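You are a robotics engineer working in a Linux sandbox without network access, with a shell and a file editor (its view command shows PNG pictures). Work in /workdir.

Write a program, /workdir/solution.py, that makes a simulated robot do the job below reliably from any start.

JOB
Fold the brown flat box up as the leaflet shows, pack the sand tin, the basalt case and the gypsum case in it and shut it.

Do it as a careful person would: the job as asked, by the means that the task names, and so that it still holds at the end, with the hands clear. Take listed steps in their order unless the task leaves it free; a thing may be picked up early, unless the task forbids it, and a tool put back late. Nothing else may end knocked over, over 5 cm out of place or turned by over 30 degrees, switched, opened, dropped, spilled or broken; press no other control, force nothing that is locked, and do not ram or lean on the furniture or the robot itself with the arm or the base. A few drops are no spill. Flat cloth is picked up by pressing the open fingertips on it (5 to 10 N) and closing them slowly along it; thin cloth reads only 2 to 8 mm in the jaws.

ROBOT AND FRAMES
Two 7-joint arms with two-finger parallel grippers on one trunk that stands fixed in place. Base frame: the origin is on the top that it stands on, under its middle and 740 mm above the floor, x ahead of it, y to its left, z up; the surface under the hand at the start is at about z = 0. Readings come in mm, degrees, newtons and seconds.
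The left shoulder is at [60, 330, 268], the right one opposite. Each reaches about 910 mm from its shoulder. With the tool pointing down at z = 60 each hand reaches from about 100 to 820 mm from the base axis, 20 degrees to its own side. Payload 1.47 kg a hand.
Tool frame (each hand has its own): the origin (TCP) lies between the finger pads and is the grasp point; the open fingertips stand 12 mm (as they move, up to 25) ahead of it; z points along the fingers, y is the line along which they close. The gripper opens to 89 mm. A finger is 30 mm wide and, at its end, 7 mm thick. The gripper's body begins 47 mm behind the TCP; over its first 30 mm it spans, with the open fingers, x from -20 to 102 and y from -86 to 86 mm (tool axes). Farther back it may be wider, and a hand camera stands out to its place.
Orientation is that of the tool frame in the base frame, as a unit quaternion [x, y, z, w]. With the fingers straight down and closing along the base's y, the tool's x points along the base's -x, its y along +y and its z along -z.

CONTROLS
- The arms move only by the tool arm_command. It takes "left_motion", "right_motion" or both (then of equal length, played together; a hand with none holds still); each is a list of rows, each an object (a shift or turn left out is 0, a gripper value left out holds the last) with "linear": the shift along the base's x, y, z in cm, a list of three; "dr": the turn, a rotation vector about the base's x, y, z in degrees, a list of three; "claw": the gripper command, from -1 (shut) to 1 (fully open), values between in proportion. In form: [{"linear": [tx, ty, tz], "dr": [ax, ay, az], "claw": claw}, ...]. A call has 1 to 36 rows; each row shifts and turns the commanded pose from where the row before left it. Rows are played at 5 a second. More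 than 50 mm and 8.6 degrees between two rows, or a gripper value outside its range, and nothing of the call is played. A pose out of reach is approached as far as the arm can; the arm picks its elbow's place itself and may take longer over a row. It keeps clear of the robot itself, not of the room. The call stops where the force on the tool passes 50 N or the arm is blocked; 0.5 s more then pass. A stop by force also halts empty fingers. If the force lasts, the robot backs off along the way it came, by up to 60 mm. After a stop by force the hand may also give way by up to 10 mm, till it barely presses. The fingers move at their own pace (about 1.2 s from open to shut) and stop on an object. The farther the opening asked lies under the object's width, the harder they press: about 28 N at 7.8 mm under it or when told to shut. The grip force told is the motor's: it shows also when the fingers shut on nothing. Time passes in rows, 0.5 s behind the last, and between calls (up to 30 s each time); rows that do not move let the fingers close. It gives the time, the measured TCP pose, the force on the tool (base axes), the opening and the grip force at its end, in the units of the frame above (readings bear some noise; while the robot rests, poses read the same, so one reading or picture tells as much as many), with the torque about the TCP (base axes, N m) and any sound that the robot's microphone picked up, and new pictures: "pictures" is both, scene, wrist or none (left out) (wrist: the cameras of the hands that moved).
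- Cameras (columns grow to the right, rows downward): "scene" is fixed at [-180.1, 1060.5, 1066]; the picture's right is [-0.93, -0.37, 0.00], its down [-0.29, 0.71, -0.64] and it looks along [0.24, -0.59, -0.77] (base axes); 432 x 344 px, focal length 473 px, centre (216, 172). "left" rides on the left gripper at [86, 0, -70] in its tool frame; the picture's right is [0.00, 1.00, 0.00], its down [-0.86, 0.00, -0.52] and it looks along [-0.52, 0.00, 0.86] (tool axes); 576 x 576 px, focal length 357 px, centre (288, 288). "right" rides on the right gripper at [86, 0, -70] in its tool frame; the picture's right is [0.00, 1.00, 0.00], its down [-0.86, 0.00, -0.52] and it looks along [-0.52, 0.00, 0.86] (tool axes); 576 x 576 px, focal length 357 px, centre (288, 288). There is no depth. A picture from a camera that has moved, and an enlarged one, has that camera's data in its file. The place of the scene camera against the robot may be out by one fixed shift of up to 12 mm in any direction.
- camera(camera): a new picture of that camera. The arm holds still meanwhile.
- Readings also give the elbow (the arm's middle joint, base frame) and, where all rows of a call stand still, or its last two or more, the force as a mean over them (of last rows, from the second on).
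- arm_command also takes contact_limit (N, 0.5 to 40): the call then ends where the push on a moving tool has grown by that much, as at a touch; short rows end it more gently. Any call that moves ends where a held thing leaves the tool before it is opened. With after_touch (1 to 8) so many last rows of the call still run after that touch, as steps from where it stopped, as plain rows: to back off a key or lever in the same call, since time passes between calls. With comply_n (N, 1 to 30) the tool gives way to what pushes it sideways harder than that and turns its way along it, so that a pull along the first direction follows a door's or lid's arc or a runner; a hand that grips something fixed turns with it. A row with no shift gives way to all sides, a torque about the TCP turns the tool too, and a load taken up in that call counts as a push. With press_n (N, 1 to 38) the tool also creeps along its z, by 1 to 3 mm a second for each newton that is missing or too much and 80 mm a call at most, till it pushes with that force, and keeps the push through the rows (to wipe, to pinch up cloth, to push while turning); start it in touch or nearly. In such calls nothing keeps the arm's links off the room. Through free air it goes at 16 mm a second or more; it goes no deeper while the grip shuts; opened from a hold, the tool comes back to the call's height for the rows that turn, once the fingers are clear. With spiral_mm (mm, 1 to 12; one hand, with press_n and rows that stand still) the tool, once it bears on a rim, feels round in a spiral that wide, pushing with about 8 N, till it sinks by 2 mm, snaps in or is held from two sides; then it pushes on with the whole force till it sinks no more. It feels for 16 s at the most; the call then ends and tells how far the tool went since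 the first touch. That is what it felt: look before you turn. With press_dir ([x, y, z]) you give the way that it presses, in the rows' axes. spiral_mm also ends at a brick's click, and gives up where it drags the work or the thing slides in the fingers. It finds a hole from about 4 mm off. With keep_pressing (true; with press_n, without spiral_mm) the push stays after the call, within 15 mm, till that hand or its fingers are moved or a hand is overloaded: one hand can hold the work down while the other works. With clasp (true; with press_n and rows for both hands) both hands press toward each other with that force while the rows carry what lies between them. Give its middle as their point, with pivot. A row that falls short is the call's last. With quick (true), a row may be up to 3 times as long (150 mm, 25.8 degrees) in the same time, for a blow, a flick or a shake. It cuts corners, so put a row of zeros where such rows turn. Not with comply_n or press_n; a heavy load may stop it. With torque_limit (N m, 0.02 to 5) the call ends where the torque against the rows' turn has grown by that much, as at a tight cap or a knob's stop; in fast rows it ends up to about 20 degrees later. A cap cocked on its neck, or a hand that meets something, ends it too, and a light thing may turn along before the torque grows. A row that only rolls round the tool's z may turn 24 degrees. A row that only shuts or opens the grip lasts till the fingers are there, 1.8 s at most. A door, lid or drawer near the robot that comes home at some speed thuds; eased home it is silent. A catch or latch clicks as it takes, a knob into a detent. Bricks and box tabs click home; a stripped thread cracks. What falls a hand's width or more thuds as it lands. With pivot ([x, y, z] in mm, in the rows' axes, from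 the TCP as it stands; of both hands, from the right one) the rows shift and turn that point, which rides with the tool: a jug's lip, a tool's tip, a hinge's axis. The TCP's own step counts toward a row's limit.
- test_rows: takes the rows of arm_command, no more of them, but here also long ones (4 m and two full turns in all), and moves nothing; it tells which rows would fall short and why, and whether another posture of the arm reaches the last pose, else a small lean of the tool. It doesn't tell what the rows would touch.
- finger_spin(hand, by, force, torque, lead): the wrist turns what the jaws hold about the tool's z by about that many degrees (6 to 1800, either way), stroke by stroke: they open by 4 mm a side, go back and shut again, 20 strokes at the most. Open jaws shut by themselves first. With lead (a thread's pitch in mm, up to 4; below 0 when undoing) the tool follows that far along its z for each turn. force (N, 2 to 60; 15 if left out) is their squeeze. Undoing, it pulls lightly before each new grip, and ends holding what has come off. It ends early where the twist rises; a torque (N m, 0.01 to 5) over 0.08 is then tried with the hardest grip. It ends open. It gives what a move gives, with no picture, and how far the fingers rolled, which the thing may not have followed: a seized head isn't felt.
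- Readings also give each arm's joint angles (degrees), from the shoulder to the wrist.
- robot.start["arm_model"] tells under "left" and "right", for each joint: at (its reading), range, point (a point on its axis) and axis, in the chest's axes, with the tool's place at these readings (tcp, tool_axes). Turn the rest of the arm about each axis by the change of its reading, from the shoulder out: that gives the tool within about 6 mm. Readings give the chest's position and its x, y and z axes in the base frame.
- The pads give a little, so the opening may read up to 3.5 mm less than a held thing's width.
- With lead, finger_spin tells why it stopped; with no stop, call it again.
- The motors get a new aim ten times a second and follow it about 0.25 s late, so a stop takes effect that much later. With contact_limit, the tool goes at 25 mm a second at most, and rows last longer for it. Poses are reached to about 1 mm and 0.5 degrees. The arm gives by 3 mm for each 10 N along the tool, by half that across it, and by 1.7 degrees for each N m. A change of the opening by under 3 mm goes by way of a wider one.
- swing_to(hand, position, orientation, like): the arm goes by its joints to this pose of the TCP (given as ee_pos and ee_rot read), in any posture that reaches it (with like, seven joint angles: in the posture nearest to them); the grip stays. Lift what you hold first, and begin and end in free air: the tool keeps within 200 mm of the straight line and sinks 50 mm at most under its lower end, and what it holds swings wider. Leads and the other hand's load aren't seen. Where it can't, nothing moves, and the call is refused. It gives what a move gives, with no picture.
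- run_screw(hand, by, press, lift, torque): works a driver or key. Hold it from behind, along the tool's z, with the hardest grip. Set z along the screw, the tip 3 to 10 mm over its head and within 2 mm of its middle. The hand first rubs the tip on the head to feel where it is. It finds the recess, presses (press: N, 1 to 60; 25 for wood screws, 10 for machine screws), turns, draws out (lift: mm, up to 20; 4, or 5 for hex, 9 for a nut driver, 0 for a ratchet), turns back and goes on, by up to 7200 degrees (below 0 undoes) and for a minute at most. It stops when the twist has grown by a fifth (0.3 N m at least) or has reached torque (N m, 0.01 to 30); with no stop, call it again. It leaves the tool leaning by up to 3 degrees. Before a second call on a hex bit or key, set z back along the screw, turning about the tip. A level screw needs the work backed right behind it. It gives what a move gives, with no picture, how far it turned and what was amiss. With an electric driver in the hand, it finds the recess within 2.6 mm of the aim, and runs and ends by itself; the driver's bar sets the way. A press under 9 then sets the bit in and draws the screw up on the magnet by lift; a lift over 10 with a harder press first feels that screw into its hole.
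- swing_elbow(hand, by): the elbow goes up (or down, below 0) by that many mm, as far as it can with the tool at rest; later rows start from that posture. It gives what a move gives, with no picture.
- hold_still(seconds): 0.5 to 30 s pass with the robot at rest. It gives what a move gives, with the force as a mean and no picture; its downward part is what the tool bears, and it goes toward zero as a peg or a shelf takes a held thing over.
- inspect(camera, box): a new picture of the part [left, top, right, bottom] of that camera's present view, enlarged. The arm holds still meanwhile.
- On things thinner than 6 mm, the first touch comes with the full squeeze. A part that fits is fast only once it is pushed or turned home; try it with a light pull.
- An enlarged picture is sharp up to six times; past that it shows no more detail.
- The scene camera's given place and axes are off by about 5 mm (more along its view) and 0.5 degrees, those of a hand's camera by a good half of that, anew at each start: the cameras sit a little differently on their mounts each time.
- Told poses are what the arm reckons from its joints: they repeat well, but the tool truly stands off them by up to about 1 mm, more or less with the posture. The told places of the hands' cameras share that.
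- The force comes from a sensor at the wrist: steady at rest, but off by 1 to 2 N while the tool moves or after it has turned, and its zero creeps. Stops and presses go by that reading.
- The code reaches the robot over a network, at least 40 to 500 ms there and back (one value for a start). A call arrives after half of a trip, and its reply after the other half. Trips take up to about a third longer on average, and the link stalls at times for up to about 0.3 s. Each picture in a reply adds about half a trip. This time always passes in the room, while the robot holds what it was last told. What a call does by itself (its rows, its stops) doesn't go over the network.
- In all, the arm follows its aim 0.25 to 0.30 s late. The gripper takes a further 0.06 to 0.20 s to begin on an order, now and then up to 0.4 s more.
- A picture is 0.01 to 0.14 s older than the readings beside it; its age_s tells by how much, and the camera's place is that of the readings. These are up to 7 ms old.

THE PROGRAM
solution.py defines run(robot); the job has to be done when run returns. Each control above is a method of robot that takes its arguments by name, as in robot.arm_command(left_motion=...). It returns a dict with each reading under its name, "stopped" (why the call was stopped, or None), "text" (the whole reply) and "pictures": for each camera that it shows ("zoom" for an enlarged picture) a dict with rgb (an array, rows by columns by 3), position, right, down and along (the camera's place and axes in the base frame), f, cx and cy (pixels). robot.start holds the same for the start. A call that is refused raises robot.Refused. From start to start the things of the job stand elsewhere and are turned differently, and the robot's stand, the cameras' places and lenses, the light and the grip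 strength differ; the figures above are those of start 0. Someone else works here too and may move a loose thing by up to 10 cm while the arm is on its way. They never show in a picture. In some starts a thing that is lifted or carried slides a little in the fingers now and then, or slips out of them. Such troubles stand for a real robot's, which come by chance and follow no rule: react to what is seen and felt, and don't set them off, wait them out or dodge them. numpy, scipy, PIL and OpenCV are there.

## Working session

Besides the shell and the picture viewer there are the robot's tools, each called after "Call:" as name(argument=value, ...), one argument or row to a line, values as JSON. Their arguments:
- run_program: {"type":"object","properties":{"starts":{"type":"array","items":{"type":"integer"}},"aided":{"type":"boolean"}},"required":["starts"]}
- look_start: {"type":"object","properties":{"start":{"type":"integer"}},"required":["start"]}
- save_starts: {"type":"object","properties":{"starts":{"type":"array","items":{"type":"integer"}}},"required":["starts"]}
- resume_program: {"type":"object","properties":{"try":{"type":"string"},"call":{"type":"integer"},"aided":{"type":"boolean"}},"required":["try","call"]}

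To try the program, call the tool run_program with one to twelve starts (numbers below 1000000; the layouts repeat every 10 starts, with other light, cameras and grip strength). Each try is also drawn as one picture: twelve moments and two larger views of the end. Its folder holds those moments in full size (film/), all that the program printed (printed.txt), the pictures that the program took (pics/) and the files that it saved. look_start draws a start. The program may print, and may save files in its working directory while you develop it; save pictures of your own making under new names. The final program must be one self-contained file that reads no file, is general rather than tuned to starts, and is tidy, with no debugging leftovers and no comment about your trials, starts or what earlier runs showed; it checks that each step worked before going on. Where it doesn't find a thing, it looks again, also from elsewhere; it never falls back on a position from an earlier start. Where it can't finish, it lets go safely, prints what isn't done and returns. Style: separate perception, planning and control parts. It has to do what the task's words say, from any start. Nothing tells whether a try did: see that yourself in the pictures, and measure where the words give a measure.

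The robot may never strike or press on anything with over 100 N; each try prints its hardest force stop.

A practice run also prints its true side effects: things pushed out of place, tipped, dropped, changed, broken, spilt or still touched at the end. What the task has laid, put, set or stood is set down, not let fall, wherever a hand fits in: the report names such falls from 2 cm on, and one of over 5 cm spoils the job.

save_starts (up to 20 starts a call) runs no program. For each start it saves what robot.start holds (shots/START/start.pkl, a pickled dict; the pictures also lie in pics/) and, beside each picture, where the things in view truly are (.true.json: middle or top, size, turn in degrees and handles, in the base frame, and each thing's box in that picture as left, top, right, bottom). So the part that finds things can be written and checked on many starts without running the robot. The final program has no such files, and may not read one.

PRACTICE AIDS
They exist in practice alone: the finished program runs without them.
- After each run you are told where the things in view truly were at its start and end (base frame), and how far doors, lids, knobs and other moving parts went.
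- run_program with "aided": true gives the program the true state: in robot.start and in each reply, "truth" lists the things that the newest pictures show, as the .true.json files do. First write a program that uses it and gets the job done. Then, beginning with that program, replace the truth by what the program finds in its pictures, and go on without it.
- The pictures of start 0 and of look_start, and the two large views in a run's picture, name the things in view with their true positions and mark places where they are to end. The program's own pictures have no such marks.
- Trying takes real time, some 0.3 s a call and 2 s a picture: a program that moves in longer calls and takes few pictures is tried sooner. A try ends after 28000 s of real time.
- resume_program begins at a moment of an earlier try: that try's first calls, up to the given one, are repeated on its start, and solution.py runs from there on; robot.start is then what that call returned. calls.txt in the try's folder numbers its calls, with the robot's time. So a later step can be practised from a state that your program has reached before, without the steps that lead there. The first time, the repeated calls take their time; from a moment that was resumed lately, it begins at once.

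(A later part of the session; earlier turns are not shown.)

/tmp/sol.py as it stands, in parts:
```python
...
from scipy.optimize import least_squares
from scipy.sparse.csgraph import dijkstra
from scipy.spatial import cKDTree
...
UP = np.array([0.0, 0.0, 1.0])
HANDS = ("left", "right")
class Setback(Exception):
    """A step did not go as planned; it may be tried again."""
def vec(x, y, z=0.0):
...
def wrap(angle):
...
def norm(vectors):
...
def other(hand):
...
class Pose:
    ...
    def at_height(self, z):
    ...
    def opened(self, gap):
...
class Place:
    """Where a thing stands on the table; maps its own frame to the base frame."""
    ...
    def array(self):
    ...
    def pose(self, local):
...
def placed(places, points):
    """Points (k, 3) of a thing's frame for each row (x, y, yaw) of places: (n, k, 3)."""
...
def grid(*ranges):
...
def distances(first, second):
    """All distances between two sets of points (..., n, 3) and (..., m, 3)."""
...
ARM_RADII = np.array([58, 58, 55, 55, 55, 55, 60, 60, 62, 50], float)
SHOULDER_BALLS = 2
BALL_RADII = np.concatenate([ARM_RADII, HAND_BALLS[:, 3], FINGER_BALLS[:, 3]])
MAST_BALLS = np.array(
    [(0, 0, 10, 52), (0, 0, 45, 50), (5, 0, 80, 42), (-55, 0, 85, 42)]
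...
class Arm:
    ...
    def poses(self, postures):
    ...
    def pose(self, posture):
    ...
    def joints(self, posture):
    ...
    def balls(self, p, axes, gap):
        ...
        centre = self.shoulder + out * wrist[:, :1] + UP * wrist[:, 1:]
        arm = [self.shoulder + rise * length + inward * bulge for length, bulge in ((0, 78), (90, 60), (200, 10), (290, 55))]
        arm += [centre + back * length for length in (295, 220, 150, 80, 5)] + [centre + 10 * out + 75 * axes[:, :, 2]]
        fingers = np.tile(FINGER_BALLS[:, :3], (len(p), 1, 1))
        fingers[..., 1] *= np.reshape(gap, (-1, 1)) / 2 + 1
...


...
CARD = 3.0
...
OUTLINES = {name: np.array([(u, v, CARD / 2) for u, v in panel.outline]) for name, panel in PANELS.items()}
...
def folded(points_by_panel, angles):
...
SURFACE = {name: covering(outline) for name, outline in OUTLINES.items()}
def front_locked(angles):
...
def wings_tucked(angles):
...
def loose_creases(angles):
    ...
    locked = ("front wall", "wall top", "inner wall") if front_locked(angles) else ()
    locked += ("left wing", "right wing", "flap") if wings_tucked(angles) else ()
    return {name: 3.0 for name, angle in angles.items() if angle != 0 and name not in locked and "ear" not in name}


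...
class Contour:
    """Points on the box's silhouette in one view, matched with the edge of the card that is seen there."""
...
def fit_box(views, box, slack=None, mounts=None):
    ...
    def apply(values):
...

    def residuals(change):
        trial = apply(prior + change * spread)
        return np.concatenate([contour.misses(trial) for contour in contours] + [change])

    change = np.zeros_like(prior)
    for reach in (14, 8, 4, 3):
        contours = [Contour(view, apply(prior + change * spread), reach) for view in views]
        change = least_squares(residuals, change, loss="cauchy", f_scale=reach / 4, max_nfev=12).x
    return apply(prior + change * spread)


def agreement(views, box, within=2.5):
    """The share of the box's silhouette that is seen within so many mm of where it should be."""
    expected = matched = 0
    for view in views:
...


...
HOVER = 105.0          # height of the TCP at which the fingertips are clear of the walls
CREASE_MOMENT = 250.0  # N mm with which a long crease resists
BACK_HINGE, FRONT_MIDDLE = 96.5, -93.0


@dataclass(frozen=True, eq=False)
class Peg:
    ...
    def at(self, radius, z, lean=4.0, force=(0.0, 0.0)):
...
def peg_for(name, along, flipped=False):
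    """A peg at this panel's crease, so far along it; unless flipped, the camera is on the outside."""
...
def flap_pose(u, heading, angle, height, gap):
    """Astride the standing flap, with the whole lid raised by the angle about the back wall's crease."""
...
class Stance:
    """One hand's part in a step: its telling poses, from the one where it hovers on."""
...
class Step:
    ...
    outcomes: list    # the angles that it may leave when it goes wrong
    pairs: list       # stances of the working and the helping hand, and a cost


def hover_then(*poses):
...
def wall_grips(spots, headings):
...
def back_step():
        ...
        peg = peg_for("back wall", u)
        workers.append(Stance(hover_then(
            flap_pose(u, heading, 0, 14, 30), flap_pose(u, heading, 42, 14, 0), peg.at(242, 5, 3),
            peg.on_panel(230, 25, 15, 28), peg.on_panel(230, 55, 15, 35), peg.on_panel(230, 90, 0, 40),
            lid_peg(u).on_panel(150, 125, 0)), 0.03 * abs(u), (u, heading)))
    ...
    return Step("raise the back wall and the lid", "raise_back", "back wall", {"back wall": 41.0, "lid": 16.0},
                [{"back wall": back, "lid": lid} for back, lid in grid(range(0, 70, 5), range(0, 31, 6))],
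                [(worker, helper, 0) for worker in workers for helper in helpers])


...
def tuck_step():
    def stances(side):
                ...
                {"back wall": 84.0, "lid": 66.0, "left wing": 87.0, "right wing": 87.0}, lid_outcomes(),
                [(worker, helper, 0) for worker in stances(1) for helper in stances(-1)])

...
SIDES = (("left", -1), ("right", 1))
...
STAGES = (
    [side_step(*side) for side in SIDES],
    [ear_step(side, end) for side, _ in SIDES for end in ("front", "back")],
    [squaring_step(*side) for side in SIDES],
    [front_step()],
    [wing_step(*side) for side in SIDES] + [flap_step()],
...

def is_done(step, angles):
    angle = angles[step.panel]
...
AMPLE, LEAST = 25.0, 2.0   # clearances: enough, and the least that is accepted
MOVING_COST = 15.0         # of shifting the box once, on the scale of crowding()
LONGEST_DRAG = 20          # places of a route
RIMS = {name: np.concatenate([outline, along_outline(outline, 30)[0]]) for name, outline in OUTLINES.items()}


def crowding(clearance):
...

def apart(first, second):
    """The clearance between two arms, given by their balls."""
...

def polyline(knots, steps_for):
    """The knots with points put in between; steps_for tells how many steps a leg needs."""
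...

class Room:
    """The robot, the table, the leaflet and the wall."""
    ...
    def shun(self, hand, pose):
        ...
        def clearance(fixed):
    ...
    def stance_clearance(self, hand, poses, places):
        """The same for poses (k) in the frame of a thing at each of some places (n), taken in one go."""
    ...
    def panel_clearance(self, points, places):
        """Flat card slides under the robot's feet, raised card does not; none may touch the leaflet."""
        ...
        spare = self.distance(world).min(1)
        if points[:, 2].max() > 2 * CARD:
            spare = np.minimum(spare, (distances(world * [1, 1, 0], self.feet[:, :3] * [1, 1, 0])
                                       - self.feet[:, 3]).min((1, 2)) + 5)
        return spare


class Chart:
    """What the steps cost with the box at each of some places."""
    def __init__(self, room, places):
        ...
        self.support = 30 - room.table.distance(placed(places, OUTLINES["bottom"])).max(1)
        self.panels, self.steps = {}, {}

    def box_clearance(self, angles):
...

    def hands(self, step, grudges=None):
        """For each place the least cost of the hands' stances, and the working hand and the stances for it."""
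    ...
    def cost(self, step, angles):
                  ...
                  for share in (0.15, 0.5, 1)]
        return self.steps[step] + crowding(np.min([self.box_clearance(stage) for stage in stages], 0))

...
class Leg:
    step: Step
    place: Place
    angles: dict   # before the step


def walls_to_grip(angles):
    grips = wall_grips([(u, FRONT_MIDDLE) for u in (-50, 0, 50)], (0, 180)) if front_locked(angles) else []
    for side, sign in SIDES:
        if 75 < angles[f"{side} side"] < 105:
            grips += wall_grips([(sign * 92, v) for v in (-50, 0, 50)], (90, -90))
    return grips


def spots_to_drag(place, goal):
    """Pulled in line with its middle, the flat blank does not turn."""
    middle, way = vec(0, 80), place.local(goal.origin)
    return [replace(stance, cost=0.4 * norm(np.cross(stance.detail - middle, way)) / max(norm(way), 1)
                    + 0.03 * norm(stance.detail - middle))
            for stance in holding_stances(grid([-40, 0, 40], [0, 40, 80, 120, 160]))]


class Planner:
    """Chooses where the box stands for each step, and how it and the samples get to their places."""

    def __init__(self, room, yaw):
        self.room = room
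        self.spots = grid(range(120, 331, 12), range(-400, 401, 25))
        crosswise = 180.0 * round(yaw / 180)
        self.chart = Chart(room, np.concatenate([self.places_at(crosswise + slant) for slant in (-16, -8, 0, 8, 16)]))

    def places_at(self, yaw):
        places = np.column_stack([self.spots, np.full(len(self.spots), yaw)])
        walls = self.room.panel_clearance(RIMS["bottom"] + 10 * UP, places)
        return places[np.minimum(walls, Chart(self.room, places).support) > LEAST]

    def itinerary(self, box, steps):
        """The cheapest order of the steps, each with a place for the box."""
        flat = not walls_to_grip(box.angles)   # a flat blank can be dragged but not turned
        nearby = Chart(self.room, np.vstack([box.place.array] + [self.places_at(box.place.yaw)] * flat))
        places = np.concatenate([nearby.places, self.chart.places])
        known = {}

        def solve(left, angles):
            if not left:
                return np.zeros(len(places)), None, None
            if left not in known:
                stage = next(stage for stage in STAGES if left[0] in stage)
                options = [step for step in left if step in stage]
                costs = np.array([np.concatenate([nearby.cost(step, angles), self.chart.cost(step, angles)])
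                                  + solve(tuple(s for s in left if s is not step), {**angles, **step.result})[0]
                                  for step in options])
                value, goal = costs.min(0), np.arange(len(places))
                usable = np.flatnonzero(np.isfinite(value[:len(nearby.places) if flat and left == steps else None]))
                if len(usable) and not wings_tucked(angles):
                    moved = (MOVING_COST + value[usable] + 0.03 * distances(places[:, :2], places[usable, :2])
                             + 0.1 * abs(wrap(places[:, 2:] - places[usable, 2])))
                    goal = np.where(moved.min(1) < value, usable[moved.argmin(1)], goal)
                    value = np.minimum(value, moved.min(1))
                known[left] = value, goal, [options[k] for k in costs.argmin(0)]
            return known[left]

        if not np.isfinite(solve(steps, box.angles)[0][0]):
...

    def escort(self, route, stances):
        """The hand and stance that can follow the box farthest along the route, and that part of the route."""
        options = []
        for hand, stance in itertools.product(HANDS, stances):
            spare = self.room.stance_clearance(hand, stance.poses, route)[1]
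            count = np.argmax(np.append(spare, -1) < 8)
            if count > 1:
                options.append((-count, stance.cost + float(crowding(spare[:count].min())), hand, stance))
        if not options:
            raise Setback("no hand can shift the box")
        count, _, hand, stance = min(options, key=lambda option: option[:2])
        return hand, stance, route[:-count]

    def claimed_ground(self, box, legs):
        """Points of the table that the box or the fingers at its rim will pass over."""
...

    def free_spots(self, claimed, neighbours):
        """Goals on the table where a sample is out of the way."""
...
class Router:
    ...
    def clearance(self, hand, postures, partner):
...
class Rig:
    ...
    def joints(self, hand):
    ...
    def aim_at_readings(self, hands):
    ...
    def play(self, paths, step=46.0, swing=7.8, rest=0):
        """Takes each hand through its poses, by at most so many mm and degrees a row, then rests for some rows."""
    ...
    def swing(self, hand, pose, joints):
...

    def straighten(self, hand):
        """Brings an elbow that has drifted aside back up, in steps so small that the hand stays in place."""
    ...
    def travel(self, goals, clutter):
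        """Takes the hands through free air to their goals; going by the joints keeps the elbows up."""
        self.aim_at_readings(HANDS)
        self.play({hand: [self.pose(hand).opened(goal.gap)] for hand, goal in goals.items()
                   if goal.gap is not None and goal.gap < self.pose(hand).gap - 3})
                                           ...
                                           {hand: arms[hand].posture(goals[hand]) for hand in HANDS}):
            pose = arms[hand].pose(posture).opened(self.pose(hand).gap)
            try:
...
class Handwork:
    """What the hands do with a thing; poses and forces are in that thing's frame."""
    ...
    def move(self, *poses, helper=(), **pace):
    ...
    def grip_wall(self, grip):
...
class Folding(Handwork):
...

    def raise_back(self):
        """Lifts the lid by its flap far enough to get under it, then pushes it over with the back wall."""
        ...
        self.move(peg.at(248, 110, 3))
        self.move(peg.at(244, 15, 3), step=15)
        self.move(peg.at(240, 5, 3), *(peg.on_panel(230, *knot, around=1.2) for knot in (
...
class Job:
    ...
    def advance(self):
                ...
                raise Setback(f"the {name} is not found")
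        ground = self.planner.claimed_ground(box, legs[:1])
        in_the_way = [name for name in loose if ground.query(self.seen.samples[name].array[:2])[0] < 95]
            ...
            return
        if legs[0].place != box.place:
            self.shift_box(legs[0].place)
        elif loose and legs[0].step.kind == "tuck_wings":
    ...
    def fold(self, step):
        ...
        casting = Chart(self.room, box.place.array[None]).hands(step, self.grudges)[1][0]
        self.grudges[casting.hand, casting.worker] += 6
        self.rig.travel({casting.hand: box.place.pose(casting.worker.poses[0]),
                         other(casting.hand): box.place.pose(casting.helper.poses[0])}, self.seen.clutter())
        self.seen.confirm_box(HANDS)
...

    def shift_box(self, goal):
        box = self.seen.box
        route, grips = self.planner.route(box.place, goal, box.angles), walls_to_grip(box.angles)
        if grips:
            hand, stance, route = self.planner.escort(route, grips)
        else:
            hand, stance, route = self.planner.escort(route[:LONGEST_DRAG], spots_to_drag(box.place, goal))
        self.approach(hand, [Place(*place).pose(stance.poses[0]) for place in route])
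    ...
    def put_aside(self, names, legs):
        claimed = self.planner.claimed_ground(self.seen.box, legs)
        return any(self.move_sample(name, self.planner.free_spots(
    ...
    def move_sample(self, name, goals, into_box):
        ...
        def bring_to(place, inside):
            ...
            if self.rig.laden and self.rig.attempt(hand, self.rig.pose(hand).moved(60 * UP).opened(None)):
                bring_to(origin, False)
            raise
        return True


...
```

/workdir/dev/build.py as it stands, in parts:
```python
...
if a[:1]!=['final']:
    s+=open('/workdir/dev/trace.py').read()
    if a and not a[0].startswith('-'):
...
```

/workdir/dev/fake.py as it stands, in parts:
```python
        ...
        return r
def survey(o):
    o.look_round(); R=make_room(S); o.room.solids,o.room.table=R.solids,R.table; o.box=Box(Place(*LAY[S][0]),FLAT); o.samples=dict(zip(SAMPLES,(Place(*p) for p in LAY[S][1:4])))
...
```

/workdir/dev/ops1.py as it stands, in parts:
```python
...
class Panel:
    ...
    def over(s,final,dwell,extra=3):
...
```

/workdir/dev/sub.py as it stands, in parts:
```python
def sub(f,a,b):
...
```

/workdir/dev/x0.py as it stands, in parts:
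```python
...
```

```bash
cd /workdir && cp -r src src_054 && cat > /tmp/ed.py <<'E'
import sys; sys.path.insert(0,'/workdir/dev')
from sub import *
sub('10','from scipy.sparse.csgraph','from scipy.sparse import csr_matrix\nfrom scipy.sparse.csgraph')
# fit
between('30','    def residuals(change):','def agreement','''    def residuals(change):
        trial = apply(prior + change * spread)
        misses = np.concatenate([contour.misses(trial) for contour in contours])
        tempered = np.sign(misses) * reach / 4 * np.sqrt(np.log1p((4 * misses / reach) ** 2))   # against false edges
        return np.concatenate([tempered, change])

    change = np.zeros_like(prior)
    for reach in (14, 8, 4, 3):
        contours = [Contour(view, apply(prior + change * spread), reach) for view in views]
        change = least_squares(residuals, change, max_nfev=12).x
    return apply(prior + change * spread)


''')
sub('20','''    locked += ("left wing", "right wing", "flap") if wings_tucked(angles) else ()
''','''    locked += ("flap",) if angles["back wall"] > 20 else ()
    locked += ("left wing", "right wing") if wings_tucked(angles) else ()
    locked += ("back wall",) if wings_tucked(angles) and angles["lid"] > 82 else ()
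''')
# steps
sub('40','''    pairs: list       # stances of the working and the helping hand, and a cost
''','''    pairs: list       # stances of the working and the helping hand, and a cost
    passing: tuple = ()   # angles that it passes through and that need room
''')
sub('40','''BACK_HINGE, FRONT_MIDDLE = 96.5, -93.0
''','''BACK_HINGE, FRONT_MIDDLE = 96.5, -93.0
LID_UPRIGHT = tuple({"back wall": back, "lid": lid} for back, lid in ((65, 15), (90, 0), (90, 18), (90, 35)))
''')
sub('40','''        workers.append(Stance(hover_then(
            flap_pose(u, heading, 0, 14, 30), flap_pose(u, heading, 42, 14, 0), peg.at(242, 5, 3),
''','''        workers.append(Stance(hover_then(
            peg.at(248, 5, 3), *hover_then(flap_pose(u, heading, 0, 14, 30)), flap_pose(u, heading, 42, 14, 0),
''')
sub('40','''range(0, 31, 6))],
                [(worker, helper, 0) for worker in workers for helper in helpers])''','''range(0, 31, 6))],
                [(worker, helper, 0) for worker in workers for helper in helpers], LID_UPRIGHT)''')
sub('40','''for helper in stances(-1)])''','''for helper in stances(-1)], LID_UPRIGHT)''')
between('50','    def raise_back(self):','        self.move(peg.at(244, 15, 3)','''    def lift_by_flap(self, u, heading):
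        """Bends the back wall's crease so far that the lid stays off the table."""
        self.move(flap_pose(u, heading, 0, 14, 30).at_height(HOVER + 15))
        self.grip_wall(flap_pose(u, heading, 0, 14, 30))
        self.move(*(flap_pose(u, heading, angle, 14, 0) for angle in np.linspace(0, 42, 9)), step=10, rest=3)
        self.move(*(flap_pose(u, heading, angle, 14, 0) for angle in np.linspace(42, 8, 6)), step=12)
        self.move(flap_pose(u, heading, 8, 14, 30), rest=2)
        self.move(flap_pose(u, heading, 8, 55, 30), step=10)
        self.move(peg_for("back wall", u).at(248, 110, 3))

    def raise_back(self):
        """Gets under the lid and pushes it over with the back wall."""
        holder, grip = Handwork(self.rig, self.place, other(self.hand)), self.helper.poses[1].moved(-4 * UP)
        holder.grip_wall(grip)
        self.rig.working = self.hand
        u, heading = self.worker.detail
        if folded({"lid": OUTLINES["lid"]}, self.angles)[:, 2].max() < 22:
            self.lift_by_flap(u, heading)
        peg = peg_for("back wall", u)
''')
# swings
between('50','            pose = arms[hand].pose(posture).opened(self.pose(hand).gap)','        self.aim_at_readings(HANDS)\n        self.play({hand: [goal.opened(None)','''            self.swing_round(hand, posture)
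''')
sub('50','''    def straighten(self, hand):''','''    def swing_round(self, hand, goal):
        """Goes to the posture in arcs that stay near their chords."""
        arm, start = self.room.arms[hand], self.posture(hand)
        for posture in np.linspace(start, goal, int(abs(goal[0] - start[0]) / 75) + 2)[1:]:
            try:
                self.swing(hand, arm.pose(posture), arm.joints(posture))
            except self.robot.Refused:
                self.room.shun(hand, arm.pose(posture).opened(self.pose(hand).gap))
                raise
        self.trails[hand].append(goal)

    def straighten(self, hand):''')
# planner
sub('15','''SHOULDER_BALLS = 2
''','''SHOULDER_BALLS = 2
SHOULDER_BULGE = 78.0            # of the first ball from the first joint's axis
''')
sub('15','''        arm = [self.shoulder + rise * length + inward * bulge for length, bulge in ((0, 78), (90, 60), (200, 10), (290, 55))]
''','''        arm = [self.shoulder + rise * length + inward * bulge
               for length, bulge in ((0, SHOULDER_BULGE), (90, 60), (200, 10), (290, 55))]
''')
between('45','        if points[:, 2].max() > 2 * CARD:','        return spare\n\n\nclass Chart','''        if points[:, 2].max() > 2 * CARD:
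            level = distances(world[..., :2], self.feet[:, :2])
            under = self.arms["left"].shoulder[2] - world[..., 2:]
            shoulders = np.hypot(np.maximum(level[..., 1:] - SHOULDER_BULGE, 0), under) - ARM_RADII[0]
            spare = np.min([spare, (level - self.feet[:, 3]).min((1, 2)) + 5, shoulders.min((1, 2))], 0)
''')
sub('45','''        return self.steps[step] + crowding(np.min([self.box_clearance(stage) for stage in stages], 0))''','''        stages += [{**angles, **passed} for passed in step.passing]
        return self.steps[step] + crowding(np.min([self.box_clearance(stage) for stage in stages], 0))''')
sub('45','''def apart(first, second):''','''def toll(clearance):
    """By what factor sliding the box costs more where it has only this clearance."""
    return 1 + 0.008 * np.maximum(AMPLE - clearance, 0) ** 2 + 4 * np.maximum(5 - clearance, 0)


def apart(first, second):''')
between('45','def polyline(knots','class Room','''def subdivided(knots):
    """The places (x, y, yaw) with others put in between."""
    legs = [np.linspace(a, b, int(np.ceil(max(norm((a - b)[:2]) / 12, abs(a[2] - b[2]) / 2))) + 1)[1:]
            for a, b in zip(knots, knots[1:])]
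    return np.vstack([knots[0], *legs])


''')
sub('45','''LONGEST_DRAG = 20          # places of a route
''','''LONGEST_DRAG = 20          # places of a route
LATTICE = vec(12, 25, 8)   # spacing in x, y and yaw of the places that are weighed for the box
''')
sub('45','''    angles: dict   # before the step
''','''    angles: dict     # before the step
    way: np.ndarray  # the places by which the box gets there, from its last one on


class Roadmap:
    """Places of the box, linked where it can slide from one to the next; it stands at the first."""

    def __init__(self, places):
        tree = cKDTree(places / LATTICE)
        links = tree.query_pairs(1.01, p=np.inf) | {(0, k) for k in tree.query(places[0] / LATTICE, 12)[1] if k}
        self.ends = np.array(list(links)).T
        self.lengths = norm((places[self.ends[0]] - places[self.ends[1]]) * [0.03, 0.03, 0.1]) + 1e-3

    def cheapest(self, tolls, values):
        """For each place the least sum of a way's cost and the value at its end, and the next place on that way."""
        (a, b), count = self.ends, len(values)
        costs = self.lengths * (tolls[a] + tolls[b]) / 2
        links = np.concatenate([a, b, np.full(count, count)]), np.concatenate([b, a, np.arange(count)])
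        graph = csr_matrix((np.concatenate([costs, costs, values]), links), (count + 1, count + 1))
        totals, onward = dijkstra(graph, indices=count, return_predecessors=True)
        return totals[:count], onward[:count]
''')
between('45','class Planner:','    def escort(self','''class Planner:
    """Chooses where the box stands for each step, and how it and the samples get to their places."""

    def __init__(self, room, yaw):
        self.room = room
        self.spots = grid(np.arange(120, 331, LATTICE[0]), np.arange(-400, 401, LATTICE[1]))
        self.crosswise = 180.0 * round(yaw / 180)
        self.chart = Chart(room, np.concatenate([self.places_at(self.crosswise + k * LATTICE[2]) for k in range(-2, 3)]))
        self.tried = collections.defaultdict(list)   # the places where each step has been tried

    def places_at(self, yaw):
        places = np.column_stack([self.spots, np.full(len(self.spots), yaw)])
        walls = self.room.panel_clearance(RIMS["bottom"] + 10 * UP, places)
        return places[np.minimum(walls, Chart(self.room, places).support) > LEAST]

    def itinerary(self, box, steps):
        """The cheapest order of the steps, each with a place for the box."""
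        flat = not walls_to_grip(box.angles)
        here = vec(box.place.x, box.place.y, self.crosswise + wrap(box.place.yaw - self.crosswise))
        charts = Chart(self.room, np.vstack([here] + [self.places_at(here[2])] * flat)), self.chart
        places = np.concatenate([chart.places for chart in charts])
        roadmap, known = Roadmap(places), {}

        def cost(step, angles):
            return (np.concatenate([chart.cost(step, angles) for chart in charts])
                    + sum(12 * (norm(places[:, :2] - tried.array[:2]) < 40) for tried in self.tried[step]))

        def solve(left, angles):
            """For each place the cost of the steps that are left, whether to move, where to, and the step to do."""
            if left and left not in known:
                options = [step for step in left if any(step in stage and left[0] in stage for stage in STAGES)]
                costs = np.array([cost(step, angles) + solve(tuple(s for s in left if s is not step),
                                                             {**angles, **step.result})[0] for step in options])
                tolls = toll(np.concatenate([chart.box_clearance(angles) for chart in charts]))
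                if flat and left == steps:   # a flat blank can be dragged but not turned
                    tolls[len(charts[0].places):] = np.inf
                moved, onward = roadmap.cheapest(tolls, costs.min(0) + MOVING_COST)
                moving = (moved < costs.min(0)) & (not wings_tucked(angles))
                known[left] = np.where(moving, moved, costs.min(0)), moving, onward, [options[k] for k in costs.argmin(0)]
            return known[left] if left else (np.zeros(len(places)),)

        if not np.isfinite(solve(steps, box.angles)[0][0]):
            raise Setback("there is no room for the hands")
        legs, way, angles, left = [], [0], box.angles, steps
        while left:
            _, moving, onward, best = known[left]
            way = way[-1:]
            while moving[way[0]] and onward[way[-1]] < len(places):
                way.append(onward[way[-1]])
            step = best[way[-1]]
            legs.append(Leg(step, angles, places[way]))
            angles, left = {**angles, **step.result}, tuple(s for s in left if s is not step)
        return legs

    def route(self, leg):
        """Places (n, 3) along which the box slides to the leg's place, without the way's needless corners."""
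        def cost(*knots):
            return toll(Chart(self.room, subdivided(knots)).box_clearance(leg.angles)).sum()

        kept = [leg.way[0]]
        for knot, following in zip(leg.way[1:], leg.way[2:]):
            if cost(kept[-1], knot, following) < cost(kept[-1], following) - 0.5:
                kept.append(knot)
        return subdivided(kept + [leg.way[-1]])

''')
sub('45','''    step: Step
    place: Place
    angles: dict ''','''    step: Step
    angles: dict ''')
between('45','    def claimed_ground(self','    def free_spots','''    def claimed_ground(self, legs):
        """Points of the table that the box will pass over."""
        points = [placed(np.vstack([leg.way[-1], *self.route(leg)[2:]]), folded(SURFACE, leg.angles)) for leg in legs]
        return cKDTree(np.concatenate(points).reshape(-1, 3)[:, :2])

''')
sub('60','claimed_ground(box, legs[:1])','claimed_ground(legs[:1])')
sub('60','claimed_ground(self.seen.box, legs)','claimed_ground(legs)')
sub('60','''        if legs[0].place != box.place:
            self.shift_box(legs[0].place)''','''        if len(legs[0].way) > 1:
            self.shift_box(self.planner.route(legs[0]))''')
sub('60','''    def shift_box(self, goal):
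        box = self.seen.box
        route, grips = self.planner.route(box.place, goal, box.angles), walls_to_grip(box.angles)
''','''    def shift_box(self, route):
        box = self.seen.box
        grips = walls_to_grip(box.angles)
''')
sub('60','spots_to_drag(box.place, goal)','spots_to_drag(box.place, Place(*route[-1]))')
sub('60','''        self.grudges[casting.hand, casting.worker] += 6
''','''        self.grudges[casting.hand, casting.worker] += 6
        self.planner.tried[step].append(box.place)
''')
sub('60','''                bring_to(origin, False)
            raise
        return True''','''                bring_to(origin, False)
            raise
        self.tries[name] -= 0.5
        return True''')
E
python3 /tmp/ed.py && cd dev && sed -i 's/say(f.{n.upper()}({r\[-1\]\[0\]:.0f},{r\[-1\]\[1\]:.0f},{r\[-1\]\[2\]:.0f}).))/say(f"{n.upper()}({r[-1][0]:.0f},{r[-1][1]:.0f},{r[-1][2]:.0f};c{Chart(w.rig.room,r).box_clearance(OB[0].box.angles).min():.0f})"))/; s/^def survey(o):/OB=[0]\ndef survey(o):\n    OB[0]=o/' fake.py && (python3 fake.py 2 5 > /tmp/f1.txt 2>&1 & python3 fake.py 7 1 > /tmp/f2.txt 2>&1; wait; cat /tmp/f1.txt /tmp/f2.txt)
```

```text
L2: pick(l,53,0) put(500,225) pick(r,48,0) put(350,-500) pick(r,70,10) <3s n3 c17> put(475,-525) DRAG(141,61,176;c13) DRAG(120,150,176;c19) rais:ls <4s n3 c34> CARRY(216,125,164;c10) rais:rs CARRY(204,175,164;c7) fold:lfe fold:rbe <5s n4 c24> CARRY(189,89,165;c15) CARRY(168,0,172;c15) fold:lbe CARRY(168,-25,164;c10) fold:rfe CARRY(156,-50,164;c9) roll:fw CARRY(156,125,164;c20) rais:lw <7s n3 c24> CARRY(168,150,188;c18) rais:f rais:rw CARRY(180,100,188;c11) rais:bw pick(l,53,0) put(178,99) pick(r,53,0) put(170,134) pick(r,48,0) <3s n3 c37> put(143,57) pick(r,48,0) put(221,69) CARRY(180,50,172;c19) tuck:l pres:l The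 box is folded, packed and shut.
   t 1317 calls 518 cpu 136 route cpu,n [ 53. 189.] 82
L5: <0s n2 c-40> pick(r,53,0) <3s n3 c31> put(250,-575) pick(l,48,0) put(525,275) pick(r,48,0) <9s n3 c47> put(375,-625) DRAG(164,76,172;c3) rais:ls CARRY(208,32,165;c22) Setback: no hand can shift the box
rais:rs CARRY(216,175,164;c16) fold:lfe fold:rbe <4s n3 c25> CARRY(180,-25,164;c26) fold:lbe fold:rfe roll:fw CARRY(144,125,164;c19) rais:lw <7s n3 c37> CARRY(180,100,180;c20) rais:rw CARRY(240,225,172;c18) rais:f rais:bw pick(r,53,0) <4s n3 c38> put(242,261) pick(l,48,0) put(269,182) pick(r,48,0) <3s n3 c50> put(190,194) CARRY(312,225,196;c17) tuck:l pres:l The box is folded, packed and shut.
   t 1211 calls 466 cpu 165 route cpu,n [ 47.5 168. ] 72
L7: pick(r,53,10) put(300,-575) pick(r,48,0) put(125,-625) pick(r,70,0) <4s n3 c15> put(425,-575) DRAG(144,25,-178;c9) rais:ls <5s n3 c39> CARRY(216,125,-196;c15) rais:rs CARRY(204,175,-196;c18) fold:lfe fold:rbe CARRY(180,25,-196;c21) fold:lbe CARRY(168,-25,-196;c20) fold:rfe roll:fw CARRY(168,125,-196;c17) rais:lw CARRY(156,125,-172;c22) rais:rw CARRY(168,-25,-164;c14) rais:f rais:bw pick(r,53,0) put(158,7) pick(r,48,0) put(143,-74) pick(r,48,0) put(216,-51) CARRY(312,250,-164;c12) tuck:l pres:l The box is folded, packed and shut.
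   t 1227 calls 475 cpu 121 route cpu,n [ 32.7 168. ] 73
L1: <0s n2 c-6> pick(r,53,0) put(-125,-125) <14s n5 c37> <5s n4 c37> rais:rs <13s n4 c28> pick(l,48,0) put(225,625) pick(l,70,0) put(-50,625) CARRY(228,-25,0;c20) rais:ls fold:lbe CARRY(192,25,16;c22) fold:lfe fold:rbe fold:rfe roll:fw CARRY(204,-100,-8;c32) rais:lw <6s n3 c38> rais:rw rais:f rais:bw <18s n4 c31> pick(r,53,0) <19s n3 c34> put(195,-134) pick(l,48,0) put(246,-64) pick(l,48,0) put(163,-51) CARRY(216,-75,0;c32) tuck:l pres:l The box is folded, packed and shut.
   t 1050 calls 414 cpu 178 route cpu,n [ 92.1 144. ] 63
```

```bash
cd /workdir && cat > /tmp/ed.py <<'E'
import sys; sys.path.insert(0,'/workdir/dev')
from sub import *
between('45','def walls_to_grip(angles):','def spots_to_drag','')
sub('40','''def is_done(step, angles):''','''WALL_GRIPS = {"front wall": wall_grips([(u, FRONT_MIDDLE) for u in (-50, 0, 50)], (0, 180)),
              **{f"{side} side": wall_grips([(sign * 92, v) for v in (-65, -30, 0, 30, 65)], (90, -90))
                 for side, sign in SIDES}}


def walls_to_grip(angles):
    """The stances in which a hand can take the box by a wall."""
    standing = [f"{side} side" for side, _ in SIDES if 75 < angles[f"{side} side"] < 105]
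    return [grip for wall in standing + ["front wall"] * bool(front_locked(angles)) for grip in WALL_GRIPS[wall]]


def is_done(step, angles):''')
sub('40',''')


WALL_GRIPS''',''')
WALL_GRIPS''')
sub('45','self.panels, self.steps = {}, {}','self.panels, self.grips, self.steps = {}, {}, {}')
sub('45','''    def hands(self, step, grudges=None):''','''    def tolls(self, angles):
        """By what factor sliding the box costs more where it, or the hand on its wall, has little room."""
        grips = walls_to_grip(angles)
        for grip in set(grips) - self.grips.keys():
            self.grips[grip] = np.maximum(*(self.room.stance_clearance(hand, grip.poses, self.places)[1] for hand in HANDS))
        spare = np.minimum(self.box_clearance(angles), np.max([self.grips[grip] for grip in grips], 0) - 7 if grips else AMPLE)
        return 1 + 0.008 * np.maximum(AMPLE - spare, 0) ** 2 + 4 * np.maximum(5 - spare, 0)

    def hands(self, step, grudges=None):''')
between('45','def toll(clearance):','def apart','')
sub('45','tolls = toll(np.concatenate([chart.box_clearance(angles) for chart in charts]))','tolls = np.concatenate([chart.tolls(angles) for chart in charts])')
sub('45','return toll(Chart(self.room, subdivided(knots)).box_clearance(leg.angles)).sum()','return Chart(self.room, subdivided(knots)).tolls(leg.angles).sum()')
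between('45','        for hand, stance in itertools.product(HANDS, stances):','        if not options:\n            raise Setback("no hand can shift','''        for hand, stance in itertools.product(HANDS, stances):
            spare = self.room.stance_clearance(hand, stance.poses, route)[1]
            for least in (8, LEAST):
                count = np.argmax(np.append(spare, -1) < least)
                if count > 1:
                    options.append((-least, -count, stance.cost + float(crowding(spare[:count].min())), hand, stance))
''')
sub('45','count, _, hand, stance = min(options, key=lambda option: option[:2])','_, count, _, hand, stance = min(options, key=lambda option: option[:3])')
E
python3 /tmp/ed.py && cd dev && (timeout 570 python3 fake.py 5 2 0 > /tmp/f1.txt 2>&1 & timeout 570 python3 fake.py 3 4 6 > /tmp/f2.txt 2>&1; wait; cat /tmp/f1.txt /tmp/f2.txt)
```

```text
L5: <0s n2 c-40> pick(r,53,0) put(250,-575) pick(l,48,0) put(525,275) pick(r,48,0) <6s n3 c47> put(375,-625) DRAG(164,76,172;c-1) rais:ls CARRY(216,25,164;c15) rais:rs CARRY(216,175,164;c16) fold:lfe fold:rbe <6s n3 c29> CARRY(180,-25,164;c25) fold:lbe fold:rfe roll:fw CARRY(144,125,164;c18) rais:lw <5s n3 c38> CARRY(180,100,180;c21) rais:rw CARRY(240,225,172;c18) rais:f rais:bw pick(r,53,0) put(243,258) pick(l,48,0) put(272,180) pick(r,48,0) put(196,192) CARRY(312,225,196;c18) tuck:l pres:l The box is folded, packed and shut.
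   t 1206 calls 459 cpu 159 route cpu,n [ 39.6 165. ] 71
L2: pick(l,53,0) put(500,225) pick(r,48,0) put(350,-500) pick(r,70,10) <3s n3 c17> put(475,-525) DRAG(141,61,176;c14) DRAG(120,150,176;c18) rais:ls <6s n3 c38> CARRY(216,125,164;c10) rais:rs CARRY(204,175,164;c11) fold:lfe fold:rbe CARRY(168,0,172;c15) fold:lbe CARRY(168,-25,164;c10) fold:rfe CARRY(156,-50,164;c10) roll:fw CARRY(156,125,164;c19) rais:lw <7s n3 c26> CARRY(168,150,188;c18) rais:rw rais:f CARRY(180,100,188;c11) rais:bw pick(l,53,0) put(174,135) pick(r,48,0) put(144,56) pick(r,48,0) put(223,66) CARRY(180,50,172;c19) tuck:l pres:l The box is folded, packed and shut.
   t 1277 calls 490 cpu 154 route cpu,n [ 49.7 176. ] 77
L0: pick(l,53,0) put(100,600) pick(l,48,0) put(300,625) DRAG(232,109,173;c-4) rais:rs <3s n2 c32> CARRY(216,-25,172;c25) rais:ls fold:lfe fold:lbe fold:rfe CARRY(288,100,180;c27) fold:rbe roll:fw rais:lw rais:rw rais:f rais:bw pick(l,53,0) put(287,135) pick(l,48,0) put(251,62) pick(l,70,20) put(0,600) pick(l,48,0) put(332,63) tuck:l pres:l The box is folded, packed and shut.
   t 1045 calls 367 cpu 198 route cpu,n [ 12.5 113. ] 61
L3: <0s n2 c-47> pick(l,53,0) put(-50,600) pick(l,48,0) put(225,650) rais:rs <10s n3 c29> pick(l,48,0) put(100,650) CARRY(240,-25,0;c26) rais:ls fold:lbe fold:rfe fold:rbe CARRY(228,25,8;c26) fold:lfe roll:fw CARRY(240,-125,0;c26) rais:lw rais:rw rais:f CARRY(240,-125,0;c21) rais:bw pick(l,53,0) put(241,-159) pick(l,48,0) put(279,-84) pick(l,48,0) put(200,-86) tuck:l pres:l The box is folded, packed and shut.
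   t 1026 calls 409 cpu 157 route cpu,n [ 25.7 132. ] 63
L4: <0s n2 c-55> pick(l,53,0) put(525,75) pick(r,48,0) put(25,-600) pick(r,48,0) put(175,-625) DRAG(180,0,-176;c23) rais:ls CARRY(264,0,-196;c21) rais:rs fold:rfe fold:lfe fold:rbe CARRY(264,275,-196;c22) fold:lbe roll:fw rais:lw CARRY(240,125,-180;c27) rais:rw rais:f rais:bw pick(l,53,0) put(243,162) pick(r,48,0) put(202,87) pick(r,48,0) put(280,89) tuck:l <4s n3 c14> pres:l The box is folded, packed and shut.
   t 1091 calls 400 cpu 190 route cpu,n [ 19.1 135. ] 63
L6: <0s n2 c-51> pick(r,53,0) put(450,-475) pick(l,48,0) put(525,275) DRAG(120,-150,-178;c20) <3s n3 c32> rais:ls <8s n3 c31> CARRY(216,-100,-188;c24) rais:rs pick(r,48,0) put(325,-550) CARRY(216,-25,-188;c22) fold:lbe fold:rfe CARRY(252,175,-196;c17) fold:rbe <4s n3 c37> fold:lfe roll:fw CARRY(204,150,-196;c22) rais:lw CARRY(240,125,-180;c29) rais:rw rais:f rais:bw pick(r,53,0) put(243,158) pick(r,48,0) put(201,86) pick(l,48,0) put(281,82) tuck:l pres:l The box is folded, packed and shut.
   t 1118 calls 426 cpu 158 route cpu,n [ 32.4 155. ] 67
```

```bash
cd /workdir && cat > /tmp/ed.py <<'E'
import sys; sys.path.insert(0,'/workdir/dev')
from sub import *
sub('60','''            self.shift_box(self.planner.route(legs[0]))''','''            self.shift_box(legs[0])''')
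sub('60','''    def shift_box(self, route):
        box = self.seen.box
        grips = walls_to_grip(box.angles)
''','''    def shift_box(self, leg):
        box = self.seen.box
        route, grips = self.planner.route(leg), walls_to_grip(box.angles)
        if len(route) <= 2:   # a place that has to be met so exactly is a poor one
            self.planner.tried[leg.step].append(box.place)
''')
E
python3 /tmp/ed.py && python3 dev/build.py -x dev/x0.py
```

```text
(no output)
```

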